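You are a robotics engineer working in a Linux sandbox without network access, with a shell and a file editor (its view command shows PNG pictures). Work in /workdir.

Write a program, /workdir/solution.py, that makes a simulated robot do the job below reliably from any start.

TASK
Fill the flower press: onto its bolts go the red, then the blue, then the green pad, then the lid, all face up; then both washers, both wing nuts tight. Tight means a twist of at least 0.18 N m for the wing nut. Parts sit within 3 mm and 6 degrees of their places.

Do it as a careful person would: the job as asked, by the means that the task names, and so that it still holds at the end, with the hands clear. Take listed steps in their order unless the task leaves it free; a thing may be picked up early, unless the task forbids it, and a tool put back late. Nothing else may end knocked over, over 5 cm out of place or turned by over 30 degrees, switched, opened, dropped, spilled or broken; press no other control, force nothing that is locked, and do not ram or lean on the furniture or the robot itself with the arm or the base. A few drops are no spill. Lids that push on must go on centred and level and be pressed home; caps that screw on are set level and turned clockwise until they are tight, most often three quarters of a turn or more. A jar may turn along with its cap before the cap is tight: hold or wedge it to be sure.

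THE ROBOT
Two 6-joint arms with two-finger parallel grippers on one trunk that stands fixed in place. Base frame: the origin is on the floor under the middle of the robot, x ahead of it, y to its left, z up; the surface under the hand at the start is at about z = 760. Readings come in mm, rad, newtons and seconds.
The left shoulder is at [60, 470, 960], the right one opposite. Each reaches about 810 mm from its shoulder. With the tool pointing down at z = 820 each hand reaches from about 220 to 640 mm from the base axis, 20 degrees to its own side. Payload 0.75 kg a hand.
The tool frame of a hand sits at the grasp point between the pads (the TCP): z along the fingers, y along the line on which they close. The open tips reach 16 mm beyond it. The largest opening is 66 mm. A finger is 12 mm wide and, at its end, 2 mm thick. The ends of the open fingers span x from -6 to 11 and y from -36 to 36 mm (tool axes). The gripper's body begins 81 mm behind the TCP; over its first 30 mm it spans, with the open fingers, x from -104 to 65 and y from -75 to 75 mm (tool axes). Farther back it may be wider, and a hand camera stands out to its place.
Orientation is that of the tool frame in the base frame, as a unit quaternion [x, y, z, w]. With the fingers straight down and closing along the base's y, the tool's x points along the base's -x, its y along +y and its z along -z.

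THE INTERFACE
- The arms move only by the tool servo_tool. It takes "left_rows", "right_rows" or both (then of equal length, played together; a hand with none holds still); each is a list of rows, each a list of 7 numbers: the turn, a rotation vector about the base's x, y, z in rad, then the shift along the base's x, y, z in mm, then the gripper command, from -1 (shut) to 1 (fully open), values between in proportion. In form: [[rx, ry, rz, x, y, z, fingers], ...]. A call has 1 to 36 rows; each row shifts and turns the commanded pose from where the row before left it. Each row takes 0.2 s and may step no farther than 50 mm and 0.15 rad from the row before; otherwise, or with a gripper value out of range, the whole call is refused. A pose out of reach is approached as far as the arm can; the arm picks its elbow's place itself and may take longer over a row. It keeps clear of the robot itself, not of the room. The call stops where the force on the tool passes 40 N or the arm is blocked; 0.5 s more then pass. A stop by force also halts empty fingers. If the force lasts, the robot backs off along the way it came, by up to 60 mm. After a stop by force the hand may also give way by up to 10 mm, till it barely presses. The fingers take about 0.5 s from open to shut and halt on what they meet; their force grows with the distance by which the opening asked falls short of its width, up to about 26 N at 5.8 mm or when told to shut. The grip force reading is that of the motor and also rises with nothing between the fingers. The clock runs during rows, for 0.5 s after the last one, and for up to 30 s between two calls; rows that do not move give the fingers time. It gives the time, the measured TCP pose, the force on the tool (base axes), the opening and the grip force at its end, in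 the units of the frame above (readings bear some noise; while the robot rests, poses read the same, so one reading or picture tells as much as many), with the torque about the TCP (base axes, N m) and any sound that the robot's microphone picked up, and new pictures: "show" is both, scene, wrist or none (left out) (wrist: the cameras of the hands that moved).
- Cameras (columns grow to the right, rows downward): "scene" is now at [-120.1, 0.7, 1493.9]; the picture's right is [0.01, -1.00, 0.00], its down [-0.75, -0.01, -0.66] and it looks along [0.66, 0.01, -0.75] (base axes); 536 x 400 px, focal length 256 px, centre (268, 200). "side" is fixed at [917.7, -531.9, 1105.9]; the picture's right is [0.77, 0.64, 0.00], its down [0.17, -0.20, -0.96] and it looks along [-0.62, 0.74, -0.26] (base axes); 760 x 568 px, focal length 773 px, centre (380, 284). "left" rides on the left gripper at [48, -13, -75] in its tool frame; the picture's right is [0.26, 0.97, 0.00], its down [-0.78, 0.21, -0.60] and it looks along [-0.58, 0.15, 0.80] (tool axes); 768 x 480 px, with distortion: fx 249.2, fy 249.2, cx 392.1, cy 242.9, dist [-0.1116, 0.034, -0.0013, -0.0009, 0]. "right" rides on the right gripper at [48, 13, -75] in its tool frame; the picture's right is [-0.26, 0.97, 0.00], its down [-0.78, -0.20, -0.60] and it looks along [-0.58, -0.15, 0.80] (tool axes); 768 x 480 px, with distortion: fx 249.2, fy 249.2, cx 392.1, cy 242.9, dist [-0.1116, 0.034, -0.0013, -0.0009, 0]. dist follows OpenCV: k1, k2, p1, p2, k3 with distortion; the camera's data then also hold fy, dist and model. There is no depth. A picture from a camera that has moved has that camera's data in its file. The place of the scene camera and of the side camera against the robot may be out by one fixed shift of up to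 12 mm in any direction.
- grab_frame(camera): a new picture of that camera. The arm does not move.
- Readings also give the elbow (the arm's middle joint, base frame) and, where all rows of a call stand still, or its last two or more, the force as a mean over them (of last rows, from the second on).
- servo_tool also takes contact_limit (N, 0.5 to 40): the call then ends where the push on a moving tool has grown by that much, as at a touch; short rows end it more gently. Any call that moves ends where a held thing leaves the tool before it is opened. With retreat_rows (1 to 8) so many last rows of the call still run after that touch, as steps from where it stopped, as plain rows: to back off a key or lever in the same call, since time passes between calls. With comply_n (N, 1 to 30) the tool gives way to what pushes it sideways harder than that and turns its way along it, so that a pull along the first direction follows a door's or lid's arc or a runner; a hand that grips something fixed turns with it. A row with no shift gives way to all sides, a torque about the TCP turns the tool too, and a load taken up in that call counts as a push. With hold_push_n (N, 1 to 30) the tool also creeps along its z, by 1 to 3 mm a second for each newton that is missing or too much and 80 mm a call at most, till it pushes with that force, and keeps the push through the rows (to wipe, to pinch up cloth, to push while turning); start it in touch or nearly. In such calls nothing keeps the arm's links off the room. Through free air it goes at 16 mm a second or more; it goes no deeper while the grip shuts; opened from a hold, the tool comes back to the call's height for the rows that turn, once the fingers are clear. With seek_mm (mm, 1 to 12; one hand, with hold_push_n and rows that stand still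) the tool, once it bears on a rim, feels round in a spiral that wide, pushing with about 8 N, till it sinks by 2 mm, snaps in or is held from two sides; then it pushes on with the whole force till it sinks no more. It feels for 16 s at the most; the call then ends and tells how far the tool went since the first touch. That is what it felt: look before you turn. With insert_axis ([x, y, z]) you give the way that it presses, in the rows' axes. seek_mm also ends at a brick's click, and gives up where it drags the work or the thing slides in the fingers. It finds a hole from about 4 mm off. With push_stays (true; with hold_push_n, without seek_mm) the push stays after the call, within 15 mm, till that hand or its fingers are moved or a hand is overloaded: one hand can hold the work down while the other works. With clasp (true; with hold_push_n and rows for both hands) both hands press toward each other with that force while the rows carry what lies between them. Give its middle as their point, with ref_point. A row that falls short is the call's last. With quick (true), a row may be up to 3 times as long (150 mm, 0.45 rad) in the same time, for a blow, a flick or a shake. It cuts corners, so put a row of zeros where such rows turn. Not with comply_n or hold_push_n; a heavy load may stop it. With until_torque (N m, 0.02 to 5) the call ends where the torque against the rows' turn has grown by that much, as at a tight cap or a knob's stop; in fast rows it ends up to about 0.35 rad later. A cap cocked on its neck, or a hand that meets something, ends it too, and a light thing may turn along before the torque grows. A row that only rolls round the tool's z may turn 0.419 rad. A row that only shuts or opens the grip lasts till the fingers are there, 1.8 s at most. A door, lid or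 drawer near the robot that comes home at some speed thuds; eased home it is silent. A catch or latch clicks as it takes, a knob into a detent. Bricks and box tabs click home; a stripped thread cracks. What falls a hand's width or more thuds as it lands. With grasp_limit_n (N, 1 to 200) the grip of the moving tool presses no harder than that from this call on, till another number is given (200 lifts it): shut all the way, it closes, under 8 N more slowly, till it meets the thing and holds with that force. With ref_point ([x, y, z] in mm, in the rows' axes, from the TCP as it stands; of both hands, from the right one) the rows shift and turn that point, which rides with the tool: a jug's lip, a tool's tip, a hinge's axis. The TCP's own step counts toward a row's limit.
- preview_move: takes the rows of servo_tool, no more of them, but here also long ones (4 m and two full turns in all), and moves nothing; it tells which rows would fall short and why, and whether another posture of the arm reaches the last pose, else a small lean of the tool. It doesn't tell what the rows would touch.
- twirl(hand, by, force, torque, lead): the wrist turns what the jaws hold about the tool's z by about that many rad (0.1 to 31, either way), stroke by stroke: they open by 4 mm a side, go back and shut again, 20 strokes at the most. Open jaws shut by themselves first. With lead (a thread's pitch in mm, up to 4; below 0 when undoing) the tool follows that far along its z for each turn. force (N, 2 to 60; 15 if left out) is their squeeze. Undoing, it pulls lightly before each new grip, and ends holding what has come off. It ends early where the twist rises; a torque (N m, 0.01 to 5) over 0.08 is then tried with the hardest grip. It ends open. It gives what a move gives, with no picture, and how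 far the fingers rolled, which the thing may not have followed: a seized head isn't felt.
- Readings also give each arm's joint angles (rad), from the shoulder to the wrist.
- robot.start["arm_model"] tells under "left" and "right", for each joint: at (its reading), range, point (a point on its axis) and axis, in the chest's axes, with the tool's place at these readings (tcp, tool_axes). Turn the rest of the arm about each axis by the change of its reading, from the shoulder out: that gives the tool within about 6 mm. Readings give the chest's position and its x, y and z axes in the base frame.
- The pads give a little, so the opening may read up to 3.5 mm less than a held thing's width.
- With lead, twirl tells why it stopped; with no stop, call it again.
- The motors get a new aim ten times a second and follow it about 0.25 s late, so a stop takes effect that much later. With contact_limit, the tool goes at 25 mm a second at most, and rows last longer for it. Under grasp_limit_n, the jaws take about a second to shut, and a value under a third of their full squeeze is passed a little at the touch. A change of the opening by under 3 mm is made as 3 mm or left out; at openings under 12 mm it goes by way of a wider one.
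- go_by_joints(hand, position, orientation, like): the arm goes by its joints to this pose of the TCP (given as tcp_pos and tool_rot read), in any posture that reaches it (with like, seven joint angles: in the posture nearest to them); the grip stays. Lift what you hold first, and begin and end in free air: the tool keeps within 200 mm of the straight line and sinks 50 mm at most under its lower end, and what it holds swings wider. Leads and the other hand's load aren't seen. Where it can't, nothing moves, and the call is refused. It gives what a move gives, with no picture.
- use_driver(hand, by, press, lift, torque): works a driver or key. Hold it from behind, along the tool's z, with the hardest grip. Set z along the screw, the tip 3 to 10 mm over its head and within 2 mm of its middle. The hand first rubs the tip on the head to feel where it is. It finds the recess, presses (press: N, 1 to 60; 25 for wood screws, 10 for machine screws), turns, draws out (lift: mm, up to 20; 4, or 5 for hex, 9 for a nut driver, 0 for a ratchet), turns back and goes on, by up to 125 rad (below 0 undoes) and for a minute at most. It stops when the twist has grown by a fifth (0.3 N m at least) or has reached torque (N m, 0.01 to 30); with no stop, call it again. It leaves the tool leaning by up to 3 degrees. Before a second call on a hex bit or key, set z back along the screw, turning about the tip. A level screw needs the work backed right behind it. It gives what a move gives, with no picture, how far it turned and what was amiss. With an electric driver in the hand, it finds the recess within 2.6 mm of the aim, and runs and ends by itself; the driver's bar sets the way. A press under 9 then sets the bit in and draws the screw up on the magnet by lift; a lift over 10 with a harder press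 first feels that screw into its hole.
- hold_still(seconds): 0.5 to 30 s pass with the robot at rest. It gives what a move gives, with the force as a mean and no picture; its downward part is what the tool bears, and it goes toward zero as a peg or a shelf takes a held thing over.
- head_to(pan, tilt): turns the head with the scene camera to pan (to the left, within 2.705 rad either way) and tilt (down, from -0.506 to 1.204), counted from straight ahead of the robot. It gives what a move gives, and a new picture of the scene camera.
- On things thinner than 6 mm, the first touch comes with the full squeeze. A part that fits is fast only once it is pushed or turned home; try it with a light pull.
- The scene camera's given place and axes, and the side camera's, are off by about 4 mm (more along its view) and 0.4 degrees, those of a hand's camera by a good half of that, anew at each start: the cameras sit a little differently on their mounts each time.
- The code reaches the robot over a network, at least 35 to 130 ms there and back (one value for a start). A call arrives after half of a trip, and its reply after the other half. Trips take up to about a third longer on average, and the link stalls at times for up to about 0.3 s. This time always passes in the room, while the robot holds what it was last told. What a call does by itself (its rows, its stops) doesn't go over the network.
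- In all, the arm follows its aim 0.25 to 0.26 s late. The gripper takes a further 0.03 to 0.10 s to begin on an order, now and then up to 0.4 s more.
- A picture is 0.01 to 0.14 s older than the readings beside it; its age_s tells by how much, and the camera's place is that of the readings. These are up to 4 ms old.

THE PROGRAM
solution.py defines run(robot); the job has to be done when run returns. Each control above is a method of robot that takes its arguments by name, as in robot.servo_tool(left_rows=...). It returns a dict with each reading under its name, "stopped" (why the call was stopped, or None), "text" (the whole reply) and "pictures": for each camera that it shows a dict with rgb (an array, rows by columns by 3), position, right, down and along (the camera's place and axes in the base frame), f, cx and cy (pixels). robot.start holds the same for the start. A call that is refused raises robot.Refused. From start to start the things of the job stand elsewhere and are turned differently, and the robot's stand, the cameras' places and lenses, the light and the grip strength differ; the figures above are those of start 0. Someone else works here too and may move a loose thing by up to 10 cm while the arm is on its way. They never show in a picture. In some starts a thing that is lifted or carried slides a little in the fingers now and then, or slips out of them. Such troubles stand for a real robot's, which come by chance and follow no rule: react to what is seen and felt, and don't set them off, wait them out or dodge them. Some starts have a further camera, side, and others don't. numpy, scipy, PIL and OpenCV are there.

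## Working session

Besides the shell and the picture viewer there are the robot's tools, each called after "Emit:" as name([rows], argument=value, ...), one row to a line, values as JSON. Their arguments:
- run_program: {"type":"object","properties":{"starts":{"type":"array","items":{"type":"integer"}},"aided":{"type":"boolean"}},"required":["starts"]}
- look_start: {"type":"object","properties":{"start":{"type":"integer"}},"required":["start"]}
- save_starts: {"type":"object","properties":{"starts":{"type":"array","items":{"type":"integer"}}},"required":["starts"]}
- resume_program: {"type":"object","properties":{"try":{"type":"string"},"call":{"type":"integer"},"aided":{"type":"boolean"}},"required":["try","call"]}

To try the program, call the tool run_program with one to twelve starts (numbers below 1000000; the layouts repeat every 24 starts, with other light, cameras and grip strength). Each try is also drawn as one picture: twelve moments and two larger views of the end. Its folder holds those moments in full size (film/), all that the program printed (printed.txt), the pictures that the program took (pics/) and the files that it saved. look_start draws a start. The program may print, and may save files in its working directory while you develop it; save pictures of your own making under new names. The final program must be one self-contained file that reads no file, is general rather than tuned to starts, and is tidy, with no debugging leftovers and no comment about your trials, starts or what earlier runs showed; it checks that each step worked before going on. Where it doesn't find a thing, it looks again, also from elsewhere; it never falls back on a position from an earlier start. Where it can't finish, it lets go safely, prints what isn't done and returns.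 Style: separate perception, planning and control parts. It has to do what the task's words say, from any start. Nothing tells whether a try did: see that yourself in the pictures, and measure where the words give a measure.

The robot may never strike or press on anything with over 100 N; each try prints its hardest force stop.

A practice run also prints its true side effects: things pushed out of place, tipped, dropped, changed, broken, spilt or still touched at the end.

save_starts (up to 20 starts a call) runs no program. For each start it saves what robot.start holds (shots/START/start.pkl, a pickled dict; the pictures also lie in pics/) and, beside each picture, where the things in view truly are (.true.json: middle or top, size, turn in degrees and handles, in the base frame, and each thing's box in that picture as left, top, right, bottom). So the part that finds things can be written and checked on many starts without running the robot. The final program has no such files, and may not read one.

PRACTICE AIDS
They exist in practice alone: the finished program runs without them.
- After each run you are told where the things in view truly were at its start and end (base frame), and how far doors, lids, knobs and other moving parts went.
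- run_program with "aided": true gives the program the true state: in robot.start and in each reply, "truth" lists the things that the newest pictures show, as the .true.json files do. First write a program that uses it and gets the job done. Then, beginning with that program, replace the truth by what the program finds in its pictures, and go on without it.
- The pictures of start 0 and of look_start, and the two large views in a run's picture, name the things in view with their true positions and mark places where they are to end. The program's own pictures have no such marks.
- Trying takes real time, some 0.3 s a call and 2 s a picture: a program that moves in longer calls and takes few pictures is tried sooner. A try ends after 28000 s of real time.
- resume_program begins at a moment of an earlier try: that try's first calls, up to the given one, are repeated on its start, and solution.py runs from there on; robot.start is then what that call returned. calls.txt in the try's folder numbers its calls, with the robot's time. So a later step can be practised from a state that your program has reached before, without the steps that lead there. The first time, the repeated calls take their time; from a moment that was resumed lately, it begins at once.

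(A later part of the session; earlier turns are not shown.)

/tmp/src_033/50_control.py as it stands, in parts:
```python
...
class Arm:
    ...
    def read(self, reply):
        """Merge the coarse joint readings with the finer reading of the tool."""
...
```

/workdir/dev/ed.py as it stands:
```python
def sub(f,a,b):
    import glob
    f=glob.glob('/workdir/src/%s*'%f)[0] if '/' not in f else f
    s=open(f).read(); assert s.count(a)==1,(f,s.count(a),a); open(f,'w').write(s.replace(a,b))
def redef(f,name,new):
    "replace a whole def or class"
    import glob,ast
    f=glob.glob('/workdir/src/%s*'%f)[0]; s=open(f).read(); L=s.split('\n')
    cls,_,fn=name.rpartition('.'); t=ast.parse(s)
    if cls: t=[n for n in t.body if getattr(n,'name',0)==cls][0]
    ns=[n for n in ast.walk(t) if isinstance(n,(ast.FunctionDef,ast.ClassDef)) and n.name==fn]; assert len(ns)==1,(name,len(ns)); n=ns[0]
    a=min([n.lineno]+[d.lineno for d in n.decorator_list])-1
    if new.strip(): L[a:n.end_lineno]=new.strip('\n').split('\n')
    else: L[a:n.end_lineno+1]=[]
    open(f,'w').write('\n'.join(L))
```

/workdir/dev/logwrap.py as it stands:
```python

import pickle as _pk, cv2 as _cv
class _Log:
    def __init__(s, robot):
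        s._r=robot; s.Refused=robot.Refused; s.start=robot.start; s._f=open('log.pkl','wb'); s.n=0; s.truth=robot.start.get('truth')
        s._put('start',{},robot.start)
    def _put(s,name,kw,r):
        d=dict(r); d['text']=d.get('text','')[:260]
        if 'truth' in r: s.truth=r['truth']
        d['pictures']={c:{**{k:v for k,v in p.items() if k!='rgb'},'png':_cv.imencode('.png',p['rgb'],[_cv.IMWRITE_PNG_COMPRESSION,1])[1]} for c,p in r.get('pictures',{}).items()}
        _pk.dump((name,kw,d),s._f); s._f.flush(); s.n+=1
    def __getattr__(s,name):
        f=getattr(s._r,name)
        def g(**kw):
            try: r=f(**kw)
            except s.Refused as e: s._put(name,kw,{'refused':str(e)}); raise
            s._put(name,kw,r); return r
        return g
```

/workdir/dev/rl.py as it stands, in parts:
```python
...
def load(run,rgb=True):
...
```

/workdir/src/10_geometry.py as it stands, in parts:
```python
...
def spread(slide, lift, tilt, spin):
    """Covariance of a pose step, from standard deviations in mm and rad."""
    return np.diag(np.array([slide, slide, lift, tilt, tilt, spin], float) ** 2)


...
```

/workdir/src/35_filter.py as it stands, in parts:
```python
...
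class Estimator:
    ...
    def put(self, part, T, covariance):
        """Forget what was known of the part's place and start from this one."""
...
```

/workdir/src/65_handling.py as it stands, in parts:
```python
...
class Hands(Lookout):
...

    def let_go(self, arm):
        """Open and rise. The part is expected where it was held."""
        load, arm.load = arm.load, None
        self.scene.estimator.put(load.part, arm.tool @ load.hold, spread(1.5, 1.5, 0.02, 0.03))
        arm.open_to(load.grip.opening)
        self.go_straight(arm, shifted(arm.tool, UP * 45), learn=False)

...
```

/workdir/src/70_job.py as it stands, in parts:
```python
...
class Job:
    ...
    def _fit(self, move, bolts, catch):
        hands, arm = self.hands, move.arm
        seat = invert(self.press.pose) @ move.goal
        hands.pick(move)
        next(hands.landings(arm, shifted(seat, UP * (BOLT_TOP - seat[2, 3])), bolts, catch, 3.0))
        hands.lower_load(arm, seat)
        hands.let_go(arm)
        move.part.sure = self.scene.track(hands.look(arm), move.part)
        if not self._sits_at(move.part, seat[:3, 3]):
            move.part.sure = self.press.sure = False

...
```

```bash
cd /workdir; cat src/45_planning.py src/46_planner.py
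```

```text
# ======================================================================================
# Planning 1: ways to grip
# ======================================================================================

Goal = namedtuple("Goal", "pose cost")
SLAB_OPENING = 61
LYING_LEANS = *range(-35, 46, 5), 48, 51


class Grip(namedtuple("Grip", "tool opening widths cost bear", defaults=[0.0])):
    """The tool's pose, the opening beforehand, the range of openings that mean a good hold, what speaks against it,
    and how much farther down to aim so that the fingertips bear on the table."""

    def above(self, height):
        """A pose on the way in, with the part in the plane midway between the fingers."""
        return shifted(self.tool, unit(UP - self.tool[:3, 1] * self.tool[2, 1]) * height)


def hand_axes(azimuth, lean=0.0, roll=0.0):
    """Fingers down, then leaning toward the azimuth; the camera is on the far side from it, low if lean > 0."""
    return turn(UP * azimuth) @ turn(-Y_AXIS * lean) @ np.diag([-1.0, 1.0, -1.0]) @ turn(UP * roll)


def pinch(point, axes, floor):
    """The tool pose that has the point midway between the fingers and their lowest corner at the height `floor`."""
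    depth = (point[2] - floor - FINGER_CUTS[0, 1] * abs(axes[2, 0])) / -axes[2, 2]
    return pose(point + axes @ (UP * depth - FINGERTIP), axes)


def held_widths(width):
    return width - 4.0, width + 1.8


def width_grips(part, alongs, leans):
    """A slab across its width, if there is room with the fingertips past its lower face.
    With a slight lean the camera sees both holes."""
    T = part.pose if part.pose[2, 2] > 0 else part.shape.turned_over(part.pose)
    return [Grip(T @ pinch(part.shape.middle / 2 + X_AXIS * along, hand_axes(azimuth, lean * DEG), floor), SLAB_OPENING,
                 held_widths(SLAB_WIDTH), cost + ((lean - 15) / 25) ** 2 + ((abs(along) - alongs[0]) / 25) ** 2)
            for floor, cost in ((-4.5, 0), (1.2, 1), (4.5, 8)) for azimuth in (0, np.pi) for lean in leans for along in alongs]


def slab_grips(part):
    return width_grips(part, (0, -10, 10, -20, 20, -35, 35, -60, 60), range(-30, 41, 5))


def stacking_grips(part):
    """For a slab that is to go over the bolts: from a hand that leans far, it hides them."""
    return [grip._replace(cost=grip.cost + 5 * ramp(-grip.tool[2, 0], np.sin(30 * DEG), np.sin(38 * DEG)))
            for grip in slab_grips(part)]


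def end_grips(part):
    """A slab near one end, to turn it over like a page."""
    return [grip._replace(cost=grip.cost / 3) for grip in width_grips(part, (55, -55), range(-55, 56, 5))]


def edge_grips(part):
    """A slab that leans steeply, by the faces at its upper edge; the jaws may have to turn it into line."""
    shape, upper, grips = part.shape, np.sign(part.pose[2, 1]), []
    for along, askew, depth, azimuth, lean in itertools.product(range(-80, 81, 20), (0, -18, 18), (16, 8), (0, np.pi), (-25, 0, 25, 40)):
        frame = part.pose @ pose((along, upper * (SLAB_WIDTH - depth) / 2, shape.height / 2), turn(-X_AXIS * upper * (90 + askew) * DEG))
        grips.append(Grip(frame @ pinch(np.zeros(3), hand_axes(azimuth, lean * DEG), -depth / 2), round(shape.height + depth + 6),
                          (shape.height - 4, shape.height + 5), (along / 60) ** 2 + (askew / 18) ** 2 + (lean / 35) ** 2 + 32 / depth))
    return grips


def upright_grips(part):
    """A flat washer by its rim, or a standing nut by its hub."""
    is_nut = isinstance(part.shape, Nut)
    return [Grip(part.pose @ pinch(UP * 5.5, hand_axes(azimuth * DEG, lean * DEG), 2.0 if is_nut and not lean else 1.0),
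                 round(part.shape.width + 15), held_widths(part.shape.width), (lean / 30) ** 2)
            for azimuth in range(0, 360, 180 if is_nut else 15) for lean in (0, 10, 20, 28, 35, 42, -10, -20, -28, -35)]


def hub_grips(part):
    """Straight down, so that the wrist can turn the nut."""
    return [grip for grip in upright_grips(part) if not grip.cost]


def span_grips(part):
    """A lying part where it is widest, so that leaning the hand over sets it upright. A nut may have one wing down:
    the hand tilts a little to that side, and the low corners of the fingers go to the wings' tips."""
    shape, T, grips = part.shape, part.pose, []
    foot = np.append(apply(T, shape.waist)[:2], apply(T, shape.hull)[:, 2].min())
    level = unit(np.cross(UP, T[:3, 2]))
    roll = np.cross(level, T[:3, 0]) * np.sign(T[:3, 0] @ level) * isinstance(shape, Nut)
    for azimuth, lean in itertools.product((-90, 90), LYING_LEANS):
        axes = turn(roll / 4) @ hand_axes(azimuth_of(level) + azimuth * DEG, lean * DEG)
        tips = (foot - unit(axes[:, 0] * [1, 1, 0]) * 5.3 * np.sin(2.5 * lean * DEG)
                + UP * (1.2 + np.abs(axes[2, :2]) @ [6, shape.size / 2]))
        grips.append(Grip(pose(tips - axes @ FINGERTIP, axes), round(shape.size + 10), held_widths(shape.size), (lean / 45) ** 2, 4.0))
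    return grips


def axis_grips(part):
    """A lying part along its axis, only to bring it nearer; the fingers turn it into line."""
    shape, T = part.shape, part.pose
    length, low = shape.hull[:, 2].max(), apply(T, shape.hull)[:, 2].min()
    return [Grip(pinch(apply(T, UP * length / 2), hand_axes(azimuth_of(T[:3, 2]) + (side + askew) * DEG, lean * DEG), low + 1.2),
                 round(length + 24), (shape.height - 4, length + 8), (lean / 45) ** 2 + (askew / 20) ** 2)
            for side in (-90, 90) for askew in (0, -12, 12, -24, 24) for lean in LYING_LEANS]


def press_grips(part, bolt=None):
    """By the sides of the base, clear of the bolts and of a hand that works on the given one."""
    grips, skin = [], gripper(FULL_OPENING).skin
    for along, azimuth, lean in itertools.product(range(-70, 71, 10), (0, np.pi), (-36, -30, -20, 20, 30, 38, 45)):
        tool = pinch(np.array([along, 0, 8.0]), hand_axes(azimuth, lean * DEG), 2.5)
        points = apply(tool, skin)
        body = points[skin[:, 2] < -60]
        gap = min(part.shape.gap(body).min(), Sweep().gap(points - bolt.foot).min() if bolt else np.inf)
        if gap > 5:
            grips.append(Grip(part.pose @ tool, SLAB_OPENING, (SLAB_WIDTH - 4, SLAB_WIDTH + 3),
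                              ramp(gap, 15, 5) + (along / 120) ** 2))
    return grips


def hub_tool(hub, azimuth):
    """The pose of a hand that is to turn a nut whose underside is at the point `hub`."""
    return pinch(hub + UP * 5, hand_axes(azimuth), hub[2] + 2.5)


# ======================================================================================
# Planning 2: which arm, which grip, where to, and by which way
# ======================================================================================

OUTWARD = {"left": 1, "right": -1}
HOPELESS = 25.0                                     # no plan may cost more
OVERHEAD = TABLE_Z + 90                             # above all things of the job
STROKE_END = {"left": -45 * DEG, "right": -135 * DEG}       # of the last joint; keeps the hand's back outward
WRIST_TURN = 160 * DEG
EASY_REACH = 550.0                                  # from the shoulder, for a hand that points straight down


class Move(namedtuple("Move", "arm part grips_for choice goal cost")):
    """An arm is to take a part to the pose `goal`."""

    @property
    def grip(self):
        """The chosen grip, for the part as it is now believed to lie."""
        return self.grips_for(self.part)[self.choice]


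# A move as it was tried: which way the fingers pointed, and the point where the part was to go.
Attempt = namedtuple("Attempt", "arm part direction target")


def least_gap(points, obstacles, margin=0.0):
    return np.min(gaps_to(points, obstacles) - margin)


def turned_goals(T, count, cost=0.0):
    return [Goal(T @ level_pose(0, 0, 0, 2 * np.pi * i / count), cost) for i in range(count)]


class Planner:
    def __init__(self, scene, arms):
        self.scene, self.arms, self.failures = scene, arms, []

    def other(self, arm):
        return next(other for other in self.arms.values() if other is not arm)

    def other_hand(self, arm):
        return gripper(round(self.other(arm).opening)), self.other(arm).tool

    # ---- What a pose costs

    @staticmethod
    def strain(arm, tool):
        """Grows toward the limits of the arm's reach and of its wrist, and as the hand's body nears the table."""
        slack, height = arm.kin.slack(tool), apply(tool, Gripper.BODY_CORNERS)[:, 2].min() - TABLE_Z
        q = arm.kin.solve(tool, 0.13) if slack > 9 and height > 4 else None
        if q is None or arm.kin.solve(shifted(tool, UP * 55)) is None:
            return np.inf
        return (1.5 * ramp(slack, 45, 10) ** 2 + 1.5 * ramp(height, 26, 4) ** 2 + ramp(q[4], 0.75, 0.25)
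                + ramp(abs(q[3]), 0.9, 2.0) + 0.5 * ramp(np.abs(arm.kin.limits - q[:, None]).min(), 0.3, 0.0) + 0.05 * abs(q[5]))

    def crowding(self, arm, tool, opening, but=None):
        """Grows as the hand nears a thing; the fingertips may graze what is right under them."""
        skin = gripper(opening).skin
        points, back = apply(tool, skin), FINGERTIP[2] - skin[:, 2]
        obstacles = self.scene.obstacles(but) + [self.other_hand(arm)] * self.other(arm).holds_press
        gap = least_gap(points + np.outer(back < 60, 4 * UP), obstacles, 0.03 * back)
        return np.inf if gap < 0.5 or points[:, 2].min() < TABLE_Z - 2 else 2.5 * ramp(gap, 5, 0.5) ** 2

    # ---- Choosing a move

    def best_goal(self, arm, part, hold, opening, goals, bound=HOPELESS):
        """The goal that is cheapest for a part held at the pose `hold` in the tool's frame, with its whole cost."""
        best, to_tool = None, invert(hold)
        options = [Goal(goal.pose, goal.cost + self.strain(arm, goal.pose @ to_tool)) for goal in goals if goal.cost < bound]
        for T, cost in sorted(options, key=lambda goal: goal.cost)[:12]:
            if cost < bound:
                cost += self.crowding(arm, T @ to_tool, opening, part)
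            if cost < bound:
                best, bound = Goal(T, cost), cost - 0.03
        return best

    def _distrust(self, arm, part, grip, goals):
        """Grows with each failed attempt of this kind, so that the next one is made another way."""
        return 0.7 * sum(failure.arm is arm and failure.part is part and failure.direction @ grip.tool[:3, 2] > 0.99
                         and any(flat_distance(failure.target, goal.pose[:3, 3]) < 25 for goal in goals)
                         for failure in self.failures) ** 2

    def choose(self, arms, part, grips_for, goals, bound=HOPELESS):
        """The cheapest way for one of the arms to take the part to one of the goals, or None."""
        best, cheapest, grips = None, min((goal.cost for goal in goals), default=HOPELESS), grips_for(part)
        picks = [(grip.cost + self.strain(arm, grip.tool) + self._distrust(arm, part, grip, goals), arm, i)
                 for arm in arms for i, grip in enumerate(grips)]
        for cost, arm, i in sorted(picks, key=lambda pick: pick[0]):
            if cost + cheapest < bound:
                tool, opening = grips[i][:2]
                cost += self.crowding(arm, tool, opening, part)
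                goal = self.best_goal(arm, part, invert(tool) @ part.pose, opening, goals, bound - cost)
                if goal:
                    best, bound = Move(arm, part, grips_for, i, goal.pose, cost + goal.cost), cost + goal.cost - 0.03
        return best

    # ---- Places to put things

    def _working_y(self, arm):
        """How far toward its own side the arm needs the press in order to turn a nut."""
        shoulder = arm.kin.shoulder
        aside = np.sqrt(max(EASY_REACH ** 2 - (self.scene.press.middle[0] - shoulder[0]) ** 2, 200 ** 2))
        return shoulder[1] - OUTWARD[arm.side] * (aside + BOLT_X)

    def waiting_room(self, points, worker):
        """How far the worker's nut would be, at these points, from where the press slides and the other hand holds it."""
        press, sign = self.scene.press, OUTWARD[worker.side]
        x, y = press.middle[:2]
        ends = {arm.side: OUTWARD[arm.side] * max(OUTWARD[arm.side] * np.array([y, self._working_y(arm)]))
                for arm in self.arms.values()}
        half_x, half_y = np.abs(press.pose[:2, :2]) @ [SLAB_LENGTH / 2, SLAB_WIDTH / 2]
        from_lane = np.maximum.reduce([np.abs(points[..., 0] - x) - half_x, points[..., 1] - ends["left"] - half_y,
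                                       ends["right"] - half_y - points[..., 1]])
        return np.minimum(from_lane, flat_distance(points, (x, self._working_y(worker) - sign * BOLT_X, 0)) - 150)

    def free_spots(self, part, carrier, user):
        """A few roomy points of the table or the rack, each with a cost, where `carrier` can leave a small part for `user`.
        They keep near the rack, because white things farther back look like bare table."""
        scene, inland = self.scene, ndimage.distance_transform_edt(self.scene.table) * AREA_CELL
        safe = (inland > 30) & ((AREA[..., 0] < scene.rack[0, 3] + 205) | (flat_distance(AREA, part.middle) < 15))
        bays = apply(scene.rack, Rack.bays)
        points, inland = np.vstack([AREA[safe], bays]), np.append(inland[safe], np.full(len(bays), 60))
        room = np.append(scene.distance_to_things(part)[safe], gaps_to(bays + UP * 10, scene.things(part)))
        cost = (3 * ramp(room, 55, 25) ** 2 + 3 * ramp(inland, 75, 30) ** 2 + flat_distance(points, part.middle) / 500
                + np.maximum(flat_distance(points, user.kin.shoulder) - EASY_REACH + 10, 0) / 20
                + (np.maximum(flat_distance(points, carrier.kin.shoulder) - EASY_REACH - 50, 0) / 40) ** 2)
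        if part in scene.nuts:
            cost += (8 if carrier is user else 1) * ramp(self.waiting_room(points, user), 52, 32)
        cost[room < 25] = np.inf
        spots = []
        while len(spots) < 5 and cost.min() < HOPELESS:
            spots.append((points[cost.argmin()], cost.min()))
            cost += 6 * ramp(flat_distance(points, spots[-1][0]), 75, 15) ** 2
        return spots

    def _rising_cost(self, arm, part, T):
        """What it will cost to take a part that lies at T with the hand leaning toward its top, so as to stand it up."""
        grips = [grip for grip in span_grips(Part(part.name, part.shape, T)) if grip.tool[:3, 2] @ T[:3, 2] < -0.45]
        costs = [(self.strain(arm, grip.tool), grip) for grip in grips[::2]]
        return min([6] + [cost + self.crowding(arm, grip.tool, grip.opening, part) for cost, grip in costs if cost < 6])

    def table_goals(self, part, carrier, user, attitudes):
        """The attitudes, which are goals about the origin, turned every way on free spots."""
        goals = [Goal(level_pose(*point, yaw * DEG) @ T, cost + extra + 3 * (carrier is not user))
                 for point, cost in self.free_spots(part, carrier, user) for T, extra in attitudes for yaw in range(0, 360, 30)]
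        return [Goal(T, cost + (T[2, 2] < 0.5 and self._rising_cost(user, part, T))) for T, cost in goals]

    def relay(self, part, user):
        """The cheapest move that gets a small part upright or at least nearer to `user`, or None."""
        shape = part.shape
        if tilt_of(part.pose) < 35 * DEG:
            ways = [(upright_grips, [Goal(np.eye(4), 0)])]
        else:
            as_it_lies = Goal(shifted(part.pose, -np.append(part.middle[:2], apply(part.pose, shape.hull)[:, 2].min())), 7)
            sense = np.sign(part.pose[2, 1])
            tipped = [Goal(shape.resting(0, sense * tip * DEG), cost) for tip, cost in ((0, 0), (10, 0.2), (19, 0.9), (27, 2.5))]
            if tilt_of(part.pose) > 105 * DEG:
                tipped.append(Goal(shape.resting(0, sense * np.pi / 2), 4))
            ways = [(span_grips, tipped + [as_it_lies]), (axis_grips, [as_it_lies])]
        best = None
        for (grips_for, attitudes), arm in itertools.product(ways, (user, self.other(user))):
            goals = self.table_goals(part, arm, user, attitudes)
            best = self.choose([arm], part, grips_for, goals, best.cost if best else HOPELESS) or best
        return best

    def _slab_places(self, slab):
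        """Goals for a slab to lie face up on the rack."""
        places = [self.scene.rack @ pose(place) for place in Rack.places]
        return [goal for T in places if least_gap(apply(T, slab.shape.skin), self.scene.things(slab)) > 3
                for goal in turned_goals(T, 2, flat_distance(T[:3, 3], self.scene.press.middle) / 300)]

    def relay_slab(self, slab):
        """The cheapest move to the rack that leaves a slab face up or, failing that, better placed; or None."""
        places, tilt = self._slab_places(slab), tilt_of(slab.pose)
        elsewhere = [Goal(T, cost) if tilt < np.pi / 2 else Goal(slab.shape.turned_over(T), cost + 12)
                     for T, cost in places if flat_distance(T[:3, 3], slab.middle) > 30 or np.sin(tilt) > 0.2]
        ways = [(slab_grips, elsewhere)]
        if abs(slab.pose[2, 1]) > 0.45:
            ways.append((edge_grips, [Goal(hinged(T, Y_AXIS * side * SLAB_WIDTH / 2, -X_AXIS * side * roll * DEG), cost + (roll - 40) / 20)
                                      for T, cost in places for side in (-1, 1) for roll in (40, 50, 60, 68)]))
        if tilt > 130 * DEG:
            ways.append((end_grips, [Goal(hinged(T, X_AXIS * end * SLAB_LENGTH / 2, Y_AXIS * end * pitch * DEG), cost + (pitch - 60) / 8)
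                                     for T, cost in places for end in (-1, 1) for pitch in (60, 70, 80)]))
        moves = (self.choose(self.arms.values(), slab, *way) for way in ways)
        return min(filter(None, moves), key=lambda move: move.cost, default=None)

    def can_slide(self, goal):
        """Is the press's straight way to the goal free, and on the table?"""
        press = self.scene.press
        step, obstacles = step_between(press.pose, goal), self.scene.obstacles(press)
        edge = shell(Prism.board(SLAB_LENGTH, SLAB_WIDTH, 3, 7))
        enough = min(12.0, least_gap(apply(press.pose, edge), obstacles) - 0.5)
        swept = np.vstack([apply(nudged(press.pose, step * share), edge) for share in (0.2, 0.5, 1.0)])
        return least_gap(swept, obstacles) > enough and self.scene.table[area_cells(swept)].mean() > 0.98

    def slide(self, goals):
        """The cheapest move that slides the press to one of the goals, or None."""
        return self.choose(self.arms.values(), self.scene.press, press_grips, [goal for goal in goals if self.can_slide(goal.pose)])

    def make_room(self, plan):
        """The shortest slide of the press after which `plan` finds a move, or None."""
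        press, now = self.scene.press, self.scene.press.pose
        for x, y in sorted(itertools.product((0, -25, 40), range(-200, 201, 40)), key=np.linalg.norm)[1:]:
            move = self.slide([Goal(shifted(now, (x, y, 0)), 0)])
            if move:
                press.pose = shifted(now, 0.85 * np.array([x, y, 0]))
                helps, press.pose = plan(), now
                if helps:
                    return move
        return None

    def press_goals(self, worker, bolt, home):
        """Poses of the press, near its home, in which `worker` can turn a nut on the bolt."""
        now, goals = self.scene.press.pose, []
        askew = wrap(yaw_of(self.scene.rack) - yaw_of(home), np.pi)
        for x, y, share in itertools.product(range(-48, 13, 12), range(-220, 221, 10), (0, 0.5, 1)):
            T = nudged(home, np.array([x, y, 0, 0, 0, share * askew]))
            tool = self.stroke_start(worker, apply(T, bolt.tip))
            cost = (flat_distance(T[:3, 3], now[:3, 3]) + flat_distance(T[:3, 3], home[:3, 3])) / 200 + abs(share * askew)
            if worker.kin.slack(tool) > 22:
                goals.append(Goal(T, cost + 2 * self.strain(worker, tool)))
        free = (goal for goal in sorted(goals, key=lambda goal: goal.cost) if goal.cost < HOPELESS and self.can_slide(goal.pose))
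        return list(itertools.islice(free, 60))

    # ---- Strokes that turn a nut

    @staticmethod
    def azimuth_at(arm, point, wrist):
        """Which way a hand faces that points straight down at a point with its last joint at `wrist`."""
        return azimuth_of(point - arm.kin.shoulder - arm.kin.stand) + wrist + arm.kin.sense * arm.kin.offsets[5]

    def stroke_start(self, arm, hub):
        return hub_tool(hub, self.azimuth_at(arm, hub, STROKE_END[arm.side] + np.pi))

    def stroke(self, arm, tool, hub, angle):
        """The joint path that turns a pose by the angle about the upright through `hub`."""
        turns = np.linspace(0, angle, int(abs(angle) / 0.14) + 2)[1:]
        return [self.joints(arm, pose(hub, turn(UP * part)) @ shifted(tool, -hub), [0]) for part in turns]

    # ---- Paths

    @staticmethod
    def joints(arm, tool, leeway=(0, 2, 5, 10, 20, 35, -10, -30)):
        """Joint angles for the pose or, if it is out of reach, for one that is nearer by some of the leeway."""
        inward = unit((arm.kin.shoulder - tool[:3, 3]) * [1, 1, 0])
        for distance in leeway:
            q = arm.kin.solve(shifted(tool, inward * distance), 0.03)
            if q is not None:
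                return q
        raise Setback("a pose is out of the %s arm's reach" % arm.side)

    def line(self, arm, start, end):
        step = step_between(start, end)
        count = int(max(np.linalg.norm(step[:3]) / 8, np.linalg.norm(step[3:]) / 0.05)) + 1
        return [self.joints(arm, nudged(start, step * (i + 1) / count)) for i in range(count)]

    def route(self, arm, tool, floor=0.0):
        """Joint paths up, across and down to a pose, as low as the things on the way allow but not under `floor`."""
        skin = gripper(round(max(arm.opening, arm.fingers))).skin[::3]
        if arm.load:
            skin = np.vstack([skin, apply(arm.load.hold, arm.load.part.shape.skin)])
        obstacles = self.scene.obstacles() + [self.other_hand(arm)]

        def raised(T, height):
            return shifted(T, UP * max(0.0, height - apply(T, skin)[:, 2].min()))

        best, widest = None, -np.inf
        for height in np.unique(np.maximum(TABLE_Z + np.array([35, 60, 84, 104, 135, 190]), floor)):
            start, end = raised(arm.tool, height), raised(tool, height)
            try:
                first, last = self.joints(arm, start), self.joints(arm, end)
                count = int(np.abs((last - first) * [600, 500, 400, 220, 220, 130]).max() / 18) + 2
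                across = [self.joints(arm, raised(arm.kin.tool(q), height)) for q in np.linspace(first, last, count)]
                legs = self.line(arm, arm.tool, start), across, self.line(arm, end, tool)
            except Setback:
                continue
            gap = least_gap(np.vstack([apply(arm.kin.tool(q), skin) for q in across]), obstacles)
            if gap > widest + 1:
                best, widest = legs, gap
            if gap > 12:
                break
        if widest < 2:
            raise Setback("the %s hand has no free way" % arm.side)
        return best

    # ---- Where to look from

    @staticmethod
    def viewpoint(arm, camera, point, distance, axes, slant=0.14):
        """A pose with about these axes that shows the point from a distance; it leans as far as reach demands."""
        outward, skin = unit((point - arm.kin.shoulder) * [1, 1, 0]), gripper(FULL_OPENING).skin
        for lean in np.arange(0, 61, 3) * DEG:
            R = turn(np.cross(outward, UP) * lean) @ axes
            T = pose(point - R @ (camera.mount[:3, 3] + unit([-slant, 0, 1]) * distance), R)
            T = shifted(T, UP * max(0.0, OVERHEAD + 8 - apply(T, skin)[:, 2].min()))
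            if arm.kin.solve(T, 0.12) is not None and arm.kin.slack(T) > 22:
                return T
        return None

    def close_viewpoints(self, arm, camera, part, point):
        """Poses all around that show the place, the clearest first."""
        points, clear = point + circle(10) * min(0.5 * part.shape.size, 70), camera.clear_pixels(FULL_OPENING)
        blockers, options = self.scene.things(part) + [self.other_hand(arm)], []
        for wrist in np.array([0, 70, -70, 135, -135]) * DEG:
            axes = hand_axes(self.azimuth_at(arm, point, wrist))
            T = self.viewpoint(arm, camera, point, 185 if part.shape.small else 215, axes, 0.3)
            if T is not None and self.crowding(arm, T, FULL_OPENING) < 0.1:
                options.append((round(camera.sees(T @ camera.mount, points, clear, blockers).mean() * 3), T))
        return [T for _, T in sorted(options, key=lambda option: -option[0])]

    def peeks(self, arm, camera, tool, points):
        """Two poses beside this one from which the camera sees the points past the load, from different sides."""
        clear, shape, options = camera.clear_pixels(arm.opening), arm.load.part.shape, []
        for radius, direction in itertools.product((20, 35, 50) if shape.small else (20, 35, 50, 70, 95, 120), circle(16)):
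            T = shifted(tool, radius * direction)
            if arm.kin.solve(T) is not None and least_gap(apply(T, gripper(FULL_OPENING).skin), [self.other_hand(arm)]) > 8:
                place = T @ camera.mount
                shown = camera.sees(place, points, clear, [(shape, T @ arm.load.hold)]).mean()
                options.append((4 * shown - radius / 150, (place[:3, 3] - points.mean(0))[:2], T))
        if not options:
            raise Setback("there is no room to look at the bolts")
        _, sight, first = max(options, key=lambda option: option[0])
        sideways = unit(sight)[::-1] * [1, -1]
        return [max(options, key=lambda option: option[0] + min(abs(option[1] @ sideways) / 60, 1))[2], first]
```

```bash
cd /workdir; cat src/50_control.py src/60_looking.py; cat dev/dry.py dev/drops.py dev/build.sh
```

```text
# ======================================================================================
# Control 1: the arms
# ======================================================================================

MAX_ROWS = 36
WRIST_STIFFNESS = 10.0      # N m per rad


class Load:
    """What a hand carries. `hold` is the part's pose in the tool's frame, and `expected` the one in which it was gripped
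    or to which it has slid. `origin` is the pose that it was taken from, or None if it can't be put back there."""

    def __init__(self, part, hold, grip, origin):
        self.part, self.hold, self.expected, self.grip, self.origin = part, hold, hold, grip, origin


class JointLag:
    """Learns how far each soft joint stays off its command: sag under gravity, and friction."""

    def __init__(self):
        # Per joint: constant part, part per gravity lever, half width of the friction band.
        self.terms = np.array([[0, 0, 3], [-7, 6.7, 6], [5, 0, 5], [0, 6, 3], [1, 5, 3.5], [0, 0, 3]]) * 1e-3
        spread = np.array([[2, 0, 1], [6, 2, 1.5], [6, 2, 2], [2, 3, 1], [2, 3, 1], [2, 0, 1]]) * 1e-3
        self.cov = np.array([np.diag(s ** 2) for s in spread])

    @staticmethod
    def _features(lever, direction):
        loaded = 1 + np.array([0, 0.5, 0, 0, 0, 0]) * np.abs(lever)
        return np.stack([np.ones(6), lever, -direction * loaded], 1)

    def predict(self, lever, direction):
        return (self._features(lever, direction) * self.terms).sum(1)

    def learn(self, lever, direction, lag, travel):
        self.cov[:, 0, 0] += (0.0004 + min(0.01 * travel, 0.003)) ** 2
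        for j, f in enumerate(self._features(lever, direction)):
            if direction[j]:
                gain = self.cov[j] @ f / (f @ self.cov[j] @ f + 0.002 ** 2)
                self.terms[j] += gain * np.clip(lag[j] - f @ self.terms[j], -0.015, 0.015)
                self.cov[j] -= np.outer(gain, f @ self.cov[j])
        self.terms[:, 2] = np.maximum(self.terms[:, 2], 0.001)


class Arm:
    """Moves one arm along joint paths, making up for sag and friction."""

    JUMP = np.array([1.0, 2.2, 2.2, 1.5, 1.5, 1.5]) * 1e-3      # scatter of a joint once it is moved at all

    def __init__(self, robot, side, on_reply):
        self.robot, self.side, self.on_reply = robot, side, on_reply
        self.kin = Kinematics(robot.start, side)
        self.lag = JointLag()
        self.fingers = FULL_OPENING
        self.read(robot.start)
        self.aim, self.adrift = self.q.copy(), True
        self.load, self.holds_press = None, False

    def read(self, reply):
        """Merge the coarse joint readings with the finer reading of the tool."""
        q = np.array(reply[self.side + "_joint angles"])[JOINTS]
        read = pose(reply[self.side + "_tcp_pos"], Rotation.from_quat(reply[self.side + "_tool_rot"]).as_matrix())
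        weight = 1 / np.array([0.17, 0.17, 0.17, 0.0008, 0.0008, 0.0008])
        J = self.kin.jacobian(q, self.kin.tool(q)[:3, 3]) * weight[:, None]
        error = step_between(self.kin.read_tool(q), read) * weight
        self.q = q + np.linalg.solve(J.T @ J + np.eye(6) / 0.0006 ** 2, J.T @ error)
        self.opening = reply[self.side + "_opening"]
        self.force = np.array(reply[self.side + "_force"])
        self.torque = np.array(reply[self.side + "_wrist_torque"])

    @property
    def tool(self):
        return self.kin.tool(self.q)

    @property
    def wrist(self):
        """The last joint's angle, anticlockwise for a hand that points down."""
        return self.kin.sense * self.q[5]

    @property
    def twist(self):
        """The clockwise torque of the last joint in N m, from how far it trails its command."""
        return WRIST_STIFFNESS * self.kin.sense * (self.q[5] - self.aim[5])

    def _lever(self, q):
        return -self.kin.jacobian(q, apply(self.kin.tool(q), (0, 0, -110)))[2] / 100

    def command_for(self, q, direction=np.zeros(6)):
        return q - self.lag.predict(self._lever(q), direction)

    def reset_aim(self):
        """Rows are steps from the robot's own commanded pose. When that is in doubt, give the arm an absolute aim."""
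        aim = self.command_for(self.q)
        T = self.kin.read_tool(aim)
        with contextlib.suppress(self.robot.Refused):
            self.on_reply(self.robot.go_by_joints(
                hand=self.side, position=T[:3, 3].tolist(), like=np.insert(aim, 2, 0).tolist(),
                orientation=Rotation.from_matrix(T[:3, :3]).as_quat().tolist()))
            self.aim, self.adrift = aim, False

    def send(self, aims, fingers=None):
        """Command one row per aim, or several for a long step."""
        rows, last = [], self.kin.read_tool(self.aim)
        for aim, opening in zip(aims, np.broadcast_to(self.fingers if fingers is None else fingers, len(aims))):
            T = self.kin.read_tool(aim)
            step, last, self.fingers = step_between(last, T), T, opening
            pieces = int(max(np.linalg.norm(step[:3]) / 48, np.linalg.norm(step[3:]) / 0.148)) + 1
            rows += [np.roll(step / pieces, 3).tolist() + [float(np.clip(2 * opening / FULL_OPENING - 1, -1, 1))]] * pieces
        for first in range(0, len(rows), MAX_ROWS):
            reply = self.robot.servo_tool(**{self.side + "_rows": rows[first:first + MAX_ROWS]})
            self.on_reply(reply)
            if reply["stopped"]:
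                self.aim, self.adrift = self.command_for(self.q), True
                raise Setback(reply["stopped"])
        self.aim = aims[-1]

    def follow(self, path, learn=True, rest=True):
        """Go through one joint vector per row, then centre the command in the friction band."""
        direction, mark, aims = np.zeros(6), self.q.copy(), []
        for q in path:
            moved = np.abs(q - mark) > 0.0004
            direction, mark = np.where(moved, np.sign(q - mark), direction), np.where(moved, q, mark)
            aims.append(self.command_for(q, direction))
        travel = np.abs(path[-1] - self.q).max()
        self.send(aims + ([aims[-1], aims[-1], self.command_for(path[-1])] if rest else []))
        self.adrift |= np.abs(self.q - path[-1]).max() > 0.035 and learn
        if learn and not self.adrift:
            self.lag.learn(self._lever(self.q), direction, self.q - aims[-1], travel)

    def _eased(self, qs, speed):
        tools = [self.kin.tool(q) for q in qs]
        steps = np.array([step_between(a, b) for a, b in zip(tools, tools[1:])])
        lengths = np.maximum.reduce([np.linalg.norm(steps[:, :3], axis=1), 260 * np.linalg.norm(steps[:, 3:], axis=1),
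                                     np.abs(np.diff(qs, axis=0) * [500, 400, 300, 230, 230, 230]).max(1)])
        along = np.concatenate([[0], np.cumsum(lengths + 1e-6)])
        share = [1.0]
        while max(share) * along[-1] > 0.2 * speed:
            n = len(share) + 1
            share = np.minimum(np.minimum(np.arange(1, n + 1), np.arange(n, 0, -1)), 4) ** 1.5
            share = share / share.sum()
        return list(np.stack([np.interp(np.cumsum(share) * along[-1], along, qs[:, j]) for j in range(6)], 1))

    def glide(self, *legs, speed=150.0, learn=True):
        """Ease through each list of joint waypoints in turn, at up to `speed` mm a second."""
        path = [self.q]
        for leg in legs:
            path += self._eased(np.array([path[-1], *leg]), speed)
        self.follow(path[1:], learn)

    def correction(self, target, point, tolerance):
        """Joints that bring `point` of the tool nearest to its target, leaving alone those that gain too little."""
        at = self.tool @ pose(point)
        error = step_between(at, target @ pose(point)) / tolerance
        J = self.kin.jacobian(self.q, at[:3, 3]) / np.asarray(tolerance)[:, None]
        scatter = (J ** 2).sum(0) * self.JUMP ** 2
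        best, least = np.zeros(6), error @ error
        for used in itertools.product((0.0, 1.0), repeat=6):
            A = J * used
            change = np.linalg.solve(A.T @ A + np.eye(6) / 0.3 ** 2, A.T @ error)
            cost = np.sum((A @ change - error) ** 2) + scatter @ used
            if cost < least:
                best, least = change, cost
        return self.q + best

    def miss(self, target, point):
        return step_between(self.tool @ pose(point), target @ pose(point))

    def settle(self, target, point, slide, lift, spin=0.015, tries=6):
        """Correct until `point` of the tool is that near to where the target pose puts it. Returns how far off it stays."""
        tolerance = np.array([slide, slide, lift, 0.015, 0.015, spin])
        for _ in range(tries):
            q = self.correction(target, point, tolerance)
            if (np.abs(self.miss(target, point)) < tolerance).all() or np.array_equal(q, self.q):
                break
            self.glide([q], speed=40)
        return np.linalg.norm(self.miss(target, point)[:3])

    def shoulder_arc(self, point):
        """How a point of the tool shifts, and the joints that do it, as the shoulder alone raises it by 1 mm."""
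        shift = self.kin.jacobian(self.q, apply(self.tool, point))[:3, 1]
        return shift / shift[2], np.eye(6)[1] / shift[2]

    def bear_down(self, distance):
        """Aim lower with the shoulder alone, so that the other joints stay put in their friction."""
        self.glide([self.q - self.shoulder_arc(FINGERTIP)[1] * distance], speed=12, learn=False)

    def open_to(self, opening):
        if abs(opening - self.fingers) > 1:
            self.send([self.aim] * 4, np.linspace(self.opening, opening, 4)[[0, 1, 3, 3]])

    def shut_on(self, widths):
        """Shut gently, then hard. Returns whether the opening has come to rest in the range `widths`."""
        self.send([self.aim] * 6, np.append(np.linspace(self.opening, widths[0], 5)[1:], [0, 0]))
        return self.holds(widths)

    def holds(self, widths):
        return widths[0] < self.opening < widths[1]


# ======================================================================================
# Control 2: moving about and looking
# ======================================================================================

PARK = {side: pose((250, 430 * sign, 1000), hand_axes(-10 * DEG * sign)) for side, sign in OUTWARD.items()}
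SWEEP = {"left": [(330, 190), (330, 0), (470, 30), (470, 220), (620, 230), (620, 40)],
         "right": [(330, -30), (330, -230), (470, -260), (470, -80), (600, -120), (600, -280)]}


class Lookout:
    """Moves the hands through free air and finds things with their cameras."""

    def __init__(self, robot):
        self.robot = robot
        self.arms = {side: Arm(robot, side, self._read) for side in SIDES}
        self.cameras = {side: HandCamera(robot.start, side) for side in SIDES}
        self.scene = Scene({side: arm.kin for side, arm in self.arms.items()}, self.cameras)
        self.planner = Planner(self.scene, self.arms)

    def _read(self, reply):
        for arm in self.arms.values():
            arm.read(reply)

    def pause(self):
        self._read(self.robot.hold_still(seconds=0.5))

    def _take_route(self, arm, tool, floor):
        if arm.adrift:
            arm.reset_aim()
        arm.glide(*self.planner.route(arm, tool, floor), speed=120 if arm.load else 180)

    def park(self, arm):
        if flat_distance(arm.tool[:3, 3], PARK[arm.side][:3, 3]) > 60:
            self._take_route(arm, PARK[arm.side], OVERHEAD)

    def travel(self, arm, tool, floor=0.0):
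        if not self.planner.other(arm).holds_press:
            self.park(self.planner.other(arm))
        self._take_route(arm, tool, floor)

    def go_straight(self, arm, tool, speed=60, learn=True):
        arm.glide(self.planner.line(arm, arm.tool, tool), speed=speed, learn=learn)

    def look(self, arm):
        self.pause()
        raw = self.robot.grab_frame(camera=arm.side)["pictures"][arm.side]["rgb"]
        in_the_way = [self.planner.other_hand(arm)]
        if arm.load:
            in_the_way.append((arm.load.part.shape, arm.tool @ arm.load.hold))
        view = View(raw, self.cameras[arm.side], arm.q, arm.opening, in_the_way)
        self.scene.estimator.begin(view)
        return view

    def views_from(self, arm, tools):
        for tool in tools:
            if tool is not None:
                self.travel(arm, tool, OVERHEAD)
                arm.open_to(FULL_OPENING)
                yield self.look(arm)

    # ---- The whole table

    def sweep(self, arm, variant):
        """Views of the arm's half of the table; each variant looks from other places."""
        shift = 35 * circle(5)[variant % 5] * bool(variant)
        axes = hand_axes(-25 * DEG * OUTWARD[arm.side] * (variant % 4))
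        return self.views_from(arm, (self.planner.viewpoint(arm, self.cameras[arm.side], shift + (*point, TABLE_Z), 240, axes)
                                     for point in SWEEP[arm.side]))

    def _twisted_views(self, arm):
        """Views of a pad and of the press with the wrist turned and bent every way, which tell its errors apart."""
        scene, sign = self.scene, OUTWARD[arm.side]
        pad = min(scene.known(scene.press), key=lambda part: flat_distance(part.middle, (scene.press.middle + arm.kin.shoulder) / 2))
        for part, azimuth, lean, roll in ((pad, -120, 0, 0), (pad, -120, 25, -90), (pad, 50, 25, 30), (pad, 50, 0, 0),
                                          (scene.press, -20, 30, 0)):
            axes = hand_axes(azimuth * sign * DEG, lean * DEG, roll * sign * DEG)
            yield from self.views_from(arm, [self.planner.viewpoint(arm, self.cameras[arm.side], part.middle, 195, axes)])

    def survey(self, variant):
        """Learn the errors of both arms and find the parts."""
        scene, views = self.scene, []
        scene.forget()
        left, right = self.arms.values()
        for arm in (left, right):
            swept = list(self.sweep(arm, variant))
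            scene.estimator.absorb_fingers(swept)
            views += map(scene.study, swept)
        if scene.press.pose is None or len(scene.known()) < 2:
            raise Setback("the press or the pads are not in sight")
        for arm in (right, left):
            views += map(scene.study, self._twisted_views(arm))
        if not scene.restudy(views):
            raise Setback("the views don't agree")
        scene.map_table(views)
        for part in (*scene.pads, scene.lid, *scene.washers, *scene.nuts):
            if not part.sure:
                self._examine_spots(views, part, 2)
        scene.map_table([])

    # ---- One part

    def inspect(self, part, point):
        """Three close views of a place."""
        for arm in sorted(self.arms.values(), key=lambda arm: flat_distance(point, arm.kin.shoulder)
                          + 0.3 * flat_distance(point, arm.tool[:3, 3])):
            tools = self.planner.close_viewpoints(arm, self.cameras[arm.side], part, point)[:3]
            if tools and not arm.holds_press:
                return list(self.views_from(arm, sorted(tools, key=lambda T: arm.kin.solve(T)[5] * np.sign(-arm.q[5]))))
        return []

    def _examine_spots(self, views, part, count):
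        """Search the views; unless that is conclusive, look closely at the likeliest spots."""
        for spot in self.scene.search(views, part)[:count]:
            if self.scene.identify(self.inspect(part, spot), part, spot):
                break
        return part.sure

    def locate(self, part):
        """Make sure of the part's place: where it was, then near there, then all over the table."""
        if part.sure:
            return
        point = part.trail if part.pose is None else part.middle
        if point is not None:
            views = self.inspect(part, point)
            if self.scene.identify(views, part, point) or self._examine_spots(views, part, 1):
                return
        for variant in (1, 2):
            views = [view for arm in self.arms.values() if not arm.holds_press for view in self.sweep(arm, variant)]
            if self._examine_spots(views, part, 3):
                return
        raise Setback("the %s is not in sight" % part.name)
exec(open('/workdir/dev/core.py').read())
import json,traceback
class Rob:
    Refused=KeyboardInterrupt
    def __init__(s,d): s.start=d
ST=pickle.load(open('/workdir/shots/0/start.pkl','rb'))
if 'arm_model' not in ST: ST=Replay('011_start1/').L[0][2]
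def send(s,aims,fingers=None):
    s.q=s.aim=np.array(aims[-1]); CNT[0]+=1; CNT[1]+=len(aims)
    if fingers is not None: s.opening=s.fingers=float(np.ravel(fingers)[-1])
def shut(s,w): s.opening=w[0]+3; s.fingers=0; return True
Arm.reset_aim=lambda s:None; Arm.send=send; Arm.shut_on=shut; Arm.command_for=lambda s,q,d=0:q; JointLag.learn=lambda *a:None
def look(s,arm): CNT[2]+=1
Lookout.look=look; Scene.track=lambda *a:True; Scene.track_bolt=lambda *a:True; Scene.held_pose=lambda s,v,sh,e:(e,False)
def locate(s,part):
    if part.sure: return
    assert s.inspect(part,part.middle)
    if tilt_of(part.pose)<35*DEG and part.shape.small and part.pose[2,3]<785: part.pose=level_pose(*part.pose[:2,3],s.scene.surface_under(part.middle)[0],yaw_of(part.pose))
    part.sure=True
Lookout.locate=locate
Hands._is_on_bolt=lambda *a:True
_pd=Hands.put_down
def pd(s,arm,goal):
    part=arm.load.part; _pd(s,arm,goal); s.scene.estimator.put(part,goal,spread(1,1,.01,.01))
Hands.put_down=pd
_tn=Hands.turn_nut
def tn(s,arm,nut,seat): _tn(s,arm,nut,seat); return nut.pose[2,3]<seat+5
Hands.turn_nut=tn
_p=Hands.pick
def pick(s,move):
    part,gf,g=move.part,move.grips_for,move.grip; T=move.goal@invert(part.pose)@g.tool; ln=lambda T:round(-np.arcsin(T[2,0])/DEG)
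    OUT.append('%s:%s %.1f l%d/%d'%(move.arm.side[0].upper(),part.name[:2]+getattr(gf,'__name__','p')[0],move.cost,ln(g.tool),ln(T))+(' t%d>%d,%d'%(tilt_of(move.goal)/DEG+.5,*move.goal[:2,3]) if part.name in('wing nut','press') and gf is not hub_grips else ''))
    _p(s,move)
Hands.pick=pick
import os
if os.environ.get('DBG'):
    _r=Planner.relay
    def relay(s,part,user):
        r=_r(s,part,user)
        if r: return r
        else:
            if not OUT or 'DBG' not in OUT[-1]:
                m='DBG 9 at %s yaw %d'%(part.middle.round(),yaw_of(part.pose)/DEG)
                for a in s.arms.values():
                    for gf in (span_grips,axis_grips) if tilt_of(part.pose)>.6 else (upright_grips,):
                        gs=[g for g in gf(part) if s.strain(a,g.tool)<99]; m+='\n   %s %s reach %d free %s'%(a.side,gf.__name__,len(gs),[round(-np.arcsin(g.tool[2,0])/DEG) for g in gs if s.crowding(a,g.tool,g.opening,part)<99][:12])
                    m+=str([(p[:2].tolist(),round(float(c),1)) for p,c in s.free_spots(part,a,user)])
                OUT.append(m)
    Planner.relay=relay
    _h=Job._hold_press_for
    def h(s,w,b):
        try: _h(s,w,b)
        except Setback:
            P=s.planner; a=P.other(w); G=P.press_goals(w,b,s.home); gs=press_grips(s.press,b)
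            print('goals',len(G),[(g.pose[:2,3].round().tolist(),round(float(g.cost),1)) for g in G[:4]],'grips',[(round(apply(invert(s.press.pose),g.tool[:3,3])[0]),round(-np.arcsin(g.tool[2,0])/DEG),round(float(P.strain(a,g.tool)),1),round(float(P.crowding(a,g.tool,66,s.press)),1),round(a.kin.slack(g.tool)),a.kin.solve(g.tool,0) is not None and (a.kin.solve(g.tool,0)/DEG).round().tolist()) for g in gs],file=sys.stderr); raise SystemExit
    Job._hold_press_for=h
JIT=float(sys.argv[1])
for n in map(int,sys.argv[2:]):
    CNT=[0,0,0]; OUT=[]; seen=[]; rng=np.random.default_rng(n)
    for f in glob.glob(f'/workdir/shots/{n%24}/pics/*.true.json'):
        for x in json.load(open(f))['things']:
            x.pop('box',None)
            if x not in seen and 'size' in x: seen.append(x)
    def survey(job):
        sc=job.scene; b=[t for t in seen if t['name']=='drying board'][0]; sc.rack=level_pose(*b['centre'][:2],760,(b['yaw']%180)*DEG)
        sc.table=(AREA[...,0]>b['centre'][0]-90)&(AREA[...,1]<b['centre'][1]+232)
        seen.append({'name':'thick washer','centre':[450,-70,763],'yaw':0,'tilt':0})
        for p in (*sc.pads,sc.press,sc.lid,*sc.washers,*sc.nuts):
            t=[t for t in seen if TN.get(t['name'])==p.name][0]; seen.remove(t); c=np.array(t['centre'],float)
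            if JIT and p.shape.small:
                for _ in range(99):
                    d=c+circle(50)[rng.integers(50)]*rng.uniform(0,JIT); i=area_cells(d[None])
                    if sc.distance_to_things()[i]>22 and d[1]<b['centre'][1]+215 and d[0]<660 and d[0]>b['centre'][0]-60: c=d; break
            if p.name=='wing nut': T=shifted(p.shape.resting(t['yaw']*DEG+np.pi*FLIP,t['tilt']*DEG),[*c[:2],760])
            else: T=level_pose(*c[:2],760 if p.shape.small or p is sc.press else c[2]-p.shape.height//2,(t['yaw']%180)*DEG)
            sc.estimator.put(p,T,spread(1,1,.01,.01)); p.sure=True
    Job.survey=survey; FLIP=n//24%2
    t0=time.time()
    import io,contextlib
    o=io.StringIO()
    with contextlib.redirect_stdout(o): run(Rob(ST))
    msg=sorted(set(l for l in o.getvalue().split('\n') if 'Setback' in l))
    print(n,'%.0fs'%(time.time()-t0),CNT,' | '.join(x for x in OUT if float(x.split()[1])>1.2 or 't' in x[6:]) if not JIT or msg else len(OUT),*msg,flush=True)

_D={'rng':None,'left':None,'done':[]}
_pk0=Hands.pick
def _pk1(s,move):
    _D['left']=None
    if _D['rng'] is None: _D['rng']=np.random.default_rng(int(abs(sum(s.robot.start['left_tcp_pos'])*10+s.robot.start['pictures']['left']['cx']*1000)))
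    _pk0(s,move); g=_D['rng']; p=move.part; key=(p,move.grips_for is hub_grips)
    if p is not s.scene.press and key not in _D['done']:
        _D['done'].append(key)
        if g.random()<(.3 if p in s.scene.nuts and not key[1] else .55): _D['left']=g.uniform(.3,1); _D['skip']=0
_f0=Arm.follow
def _f1(s,path,learn=True,rest=True):
    if s.load and _D['left'] is not None:
        n=max(3,int(len(path)*_D['left'])); _D['left']=None; aims=[s.command_for(q) for q in path[:n]]
        s.send(aims+[aims[-1]]*7,[0]*(n-1)+[min(s.opening+16,66)]*4+[0]*4); _say('DROP',s.load.part.name,_ps(s.tool@s.load.hold),s.opening)
        s.adrift=True; raise Setback('injected drop')
    _f0(s,path,learn,rest)
Hands.pick=_pk1; Arm.follow=_f1
#!/bin/bash
cd /workdir; cat src/*.py > solution.py
if [ "$1" != clean ]; then cat dev/logwrap.py dev/trace.py $1 >> solution.py; fi
python3 -m pyflakes solution.py 2>/dev/null; python3 -c "import solution" && wc solution.py; rm -rf __pycache__
```

```bash
cd /workdir; export OMP_NUM_THREADS=1 OPENBLAS_NUM_THREADS=1; cat > /tmp/e1.py <<'E'
exec(open('/workdir/dev/ed.py').read())
sub('65','''    def let_go(self, arm):
        """Open and rise. The part is expected where it was held."""
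        load, arm.load = arm.load, None
        self.scene.estimator.put(load.part, arm.tool @ load.hold, spread(1.5, 1.5, 0.02, 0.03))''','''    def let_go(self, arm, rest=None):
        """Open and rise. The part is expected at the pose `rest`, or else where it was held."""
        load, arm.load = arm.load, None
        self.scene.estimator.put(load.part, arm.tool @ load.hold if rest is None else rest, spread(1.5, 1.5, 0.02, 0.03))''')
sub('70','''        hands.let_go(arm)
        move.part.sure''','''        hands.let_go(arm, self.press.pose @ seat)
        move.part.sure''')
E
python3 /tmp/e1.py; dev/build.sh; nproc; for i in 0 1 2 3; do (python3 dev/dry.py 0 $i $((i+4)) > /tmp/d$i.txt 2>&1 &) ; done; sleep 100; cat /tmp/d[0-3].txt
```

```text
  2829  16457 141188 solution.py
1
0 31s [220, 2308, 72] L:wis 8.3 l-15/-15 t90>541,223 | L:wis 1.2 l-35/45 t10>544,232 | R:wis 1.6 l-25/46 t19>446,-212 | L:prp 1.8 l-30/-30 t0>487,-42 | R:prp 1.8 l-30/-30 t0>487,38 | R:prp 0.9 l38/38 t0>499,78
4 24s [204, 2127, 67] L:wis 2.5 l-20/51 t19>452,239 | R:wis 2.0 l-35/45 t10>463,-178 | L:prp 1.8 l-20/-20 t0>435,11 | R:prp 1.7 l-30/-30 t0>447,31 | R:prp 1.4 l38/38 t0>471,91
1 28s [204, 2172, 67] L:wis 1.1 l-35/45 t10>487,256 | R:wis 1.4 l-35/45 t10>466,-163 | L:prp 1.6 l-20/-20 t0>448,1 | R:prp 1.7 l-30/-30 t0>460,51 | R:prp 0.8 l38/38 t0>460,101
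5 23s [204, 2139, 67] L:wis 5.6 l-10/53 t27>371,172 | R:wiu 0.2 l0/0 t0>436,-207 | L:prp 1.7 l-30/-30 t0>486,-44 | R:prp 1.8 l-30/-30 t0>486,26 | L:prp 0.9 l38/38 t0>522,56
2 36s [237, 2560, 77] R:lis 1.6 l15/15 | L:wia 12.7 l48/48 t90>536,205 | L:wis 2.4 l-25/46 t19>529,209 | R:wis 2.1 l-25/46 t19>443,-200 | L:prp 1.7 l-30/-30 t0>492,-48 | R:prp 1.7 l-30/-30 t0>492,42 | L:prp 0.7 l38/38 t0>492,62
6 21s [194, 2122, 64] L:wis 2.6 l-25/46 t19>482,215 | R:wis 1.1 l-35/45 t10>424,-238 | L:prp 1.1 l-30/-30 t0>457,14 | R:prp 1.9 l-20/-20 t0>469,64
3 35s [220, 2357, 72] L:lis 3.6 l30/30 | L:wau 1.3 l-28/-28 | L:wis 8.0 l-20/-20 t90>480,250 | L:wis 1.1 l-35/45 t10>481,259 | R:wis 2.4 l-25/46 t19>446,-146 | L:prp 1.7 l-20/-20 t0>442,2 | R:prp 1.8 l-30/-30 t0>442,82 | R:prp 0.9 l38/38 t0>442,112
7 26s [220, 2247, 72] L:wis 8.3 l20/20 t90>543,229 | L:wis 1.8 l-35/45 t10>376,167 | R:wis 1.1 l-35/45 t10>409,-205 | L:prp 2.2 l-20/-20 t0>494,-48 | R:prp 1.9 l-30/-30 t0>494,32 | L:prp 1.0 l20/20 t0>518,42
```

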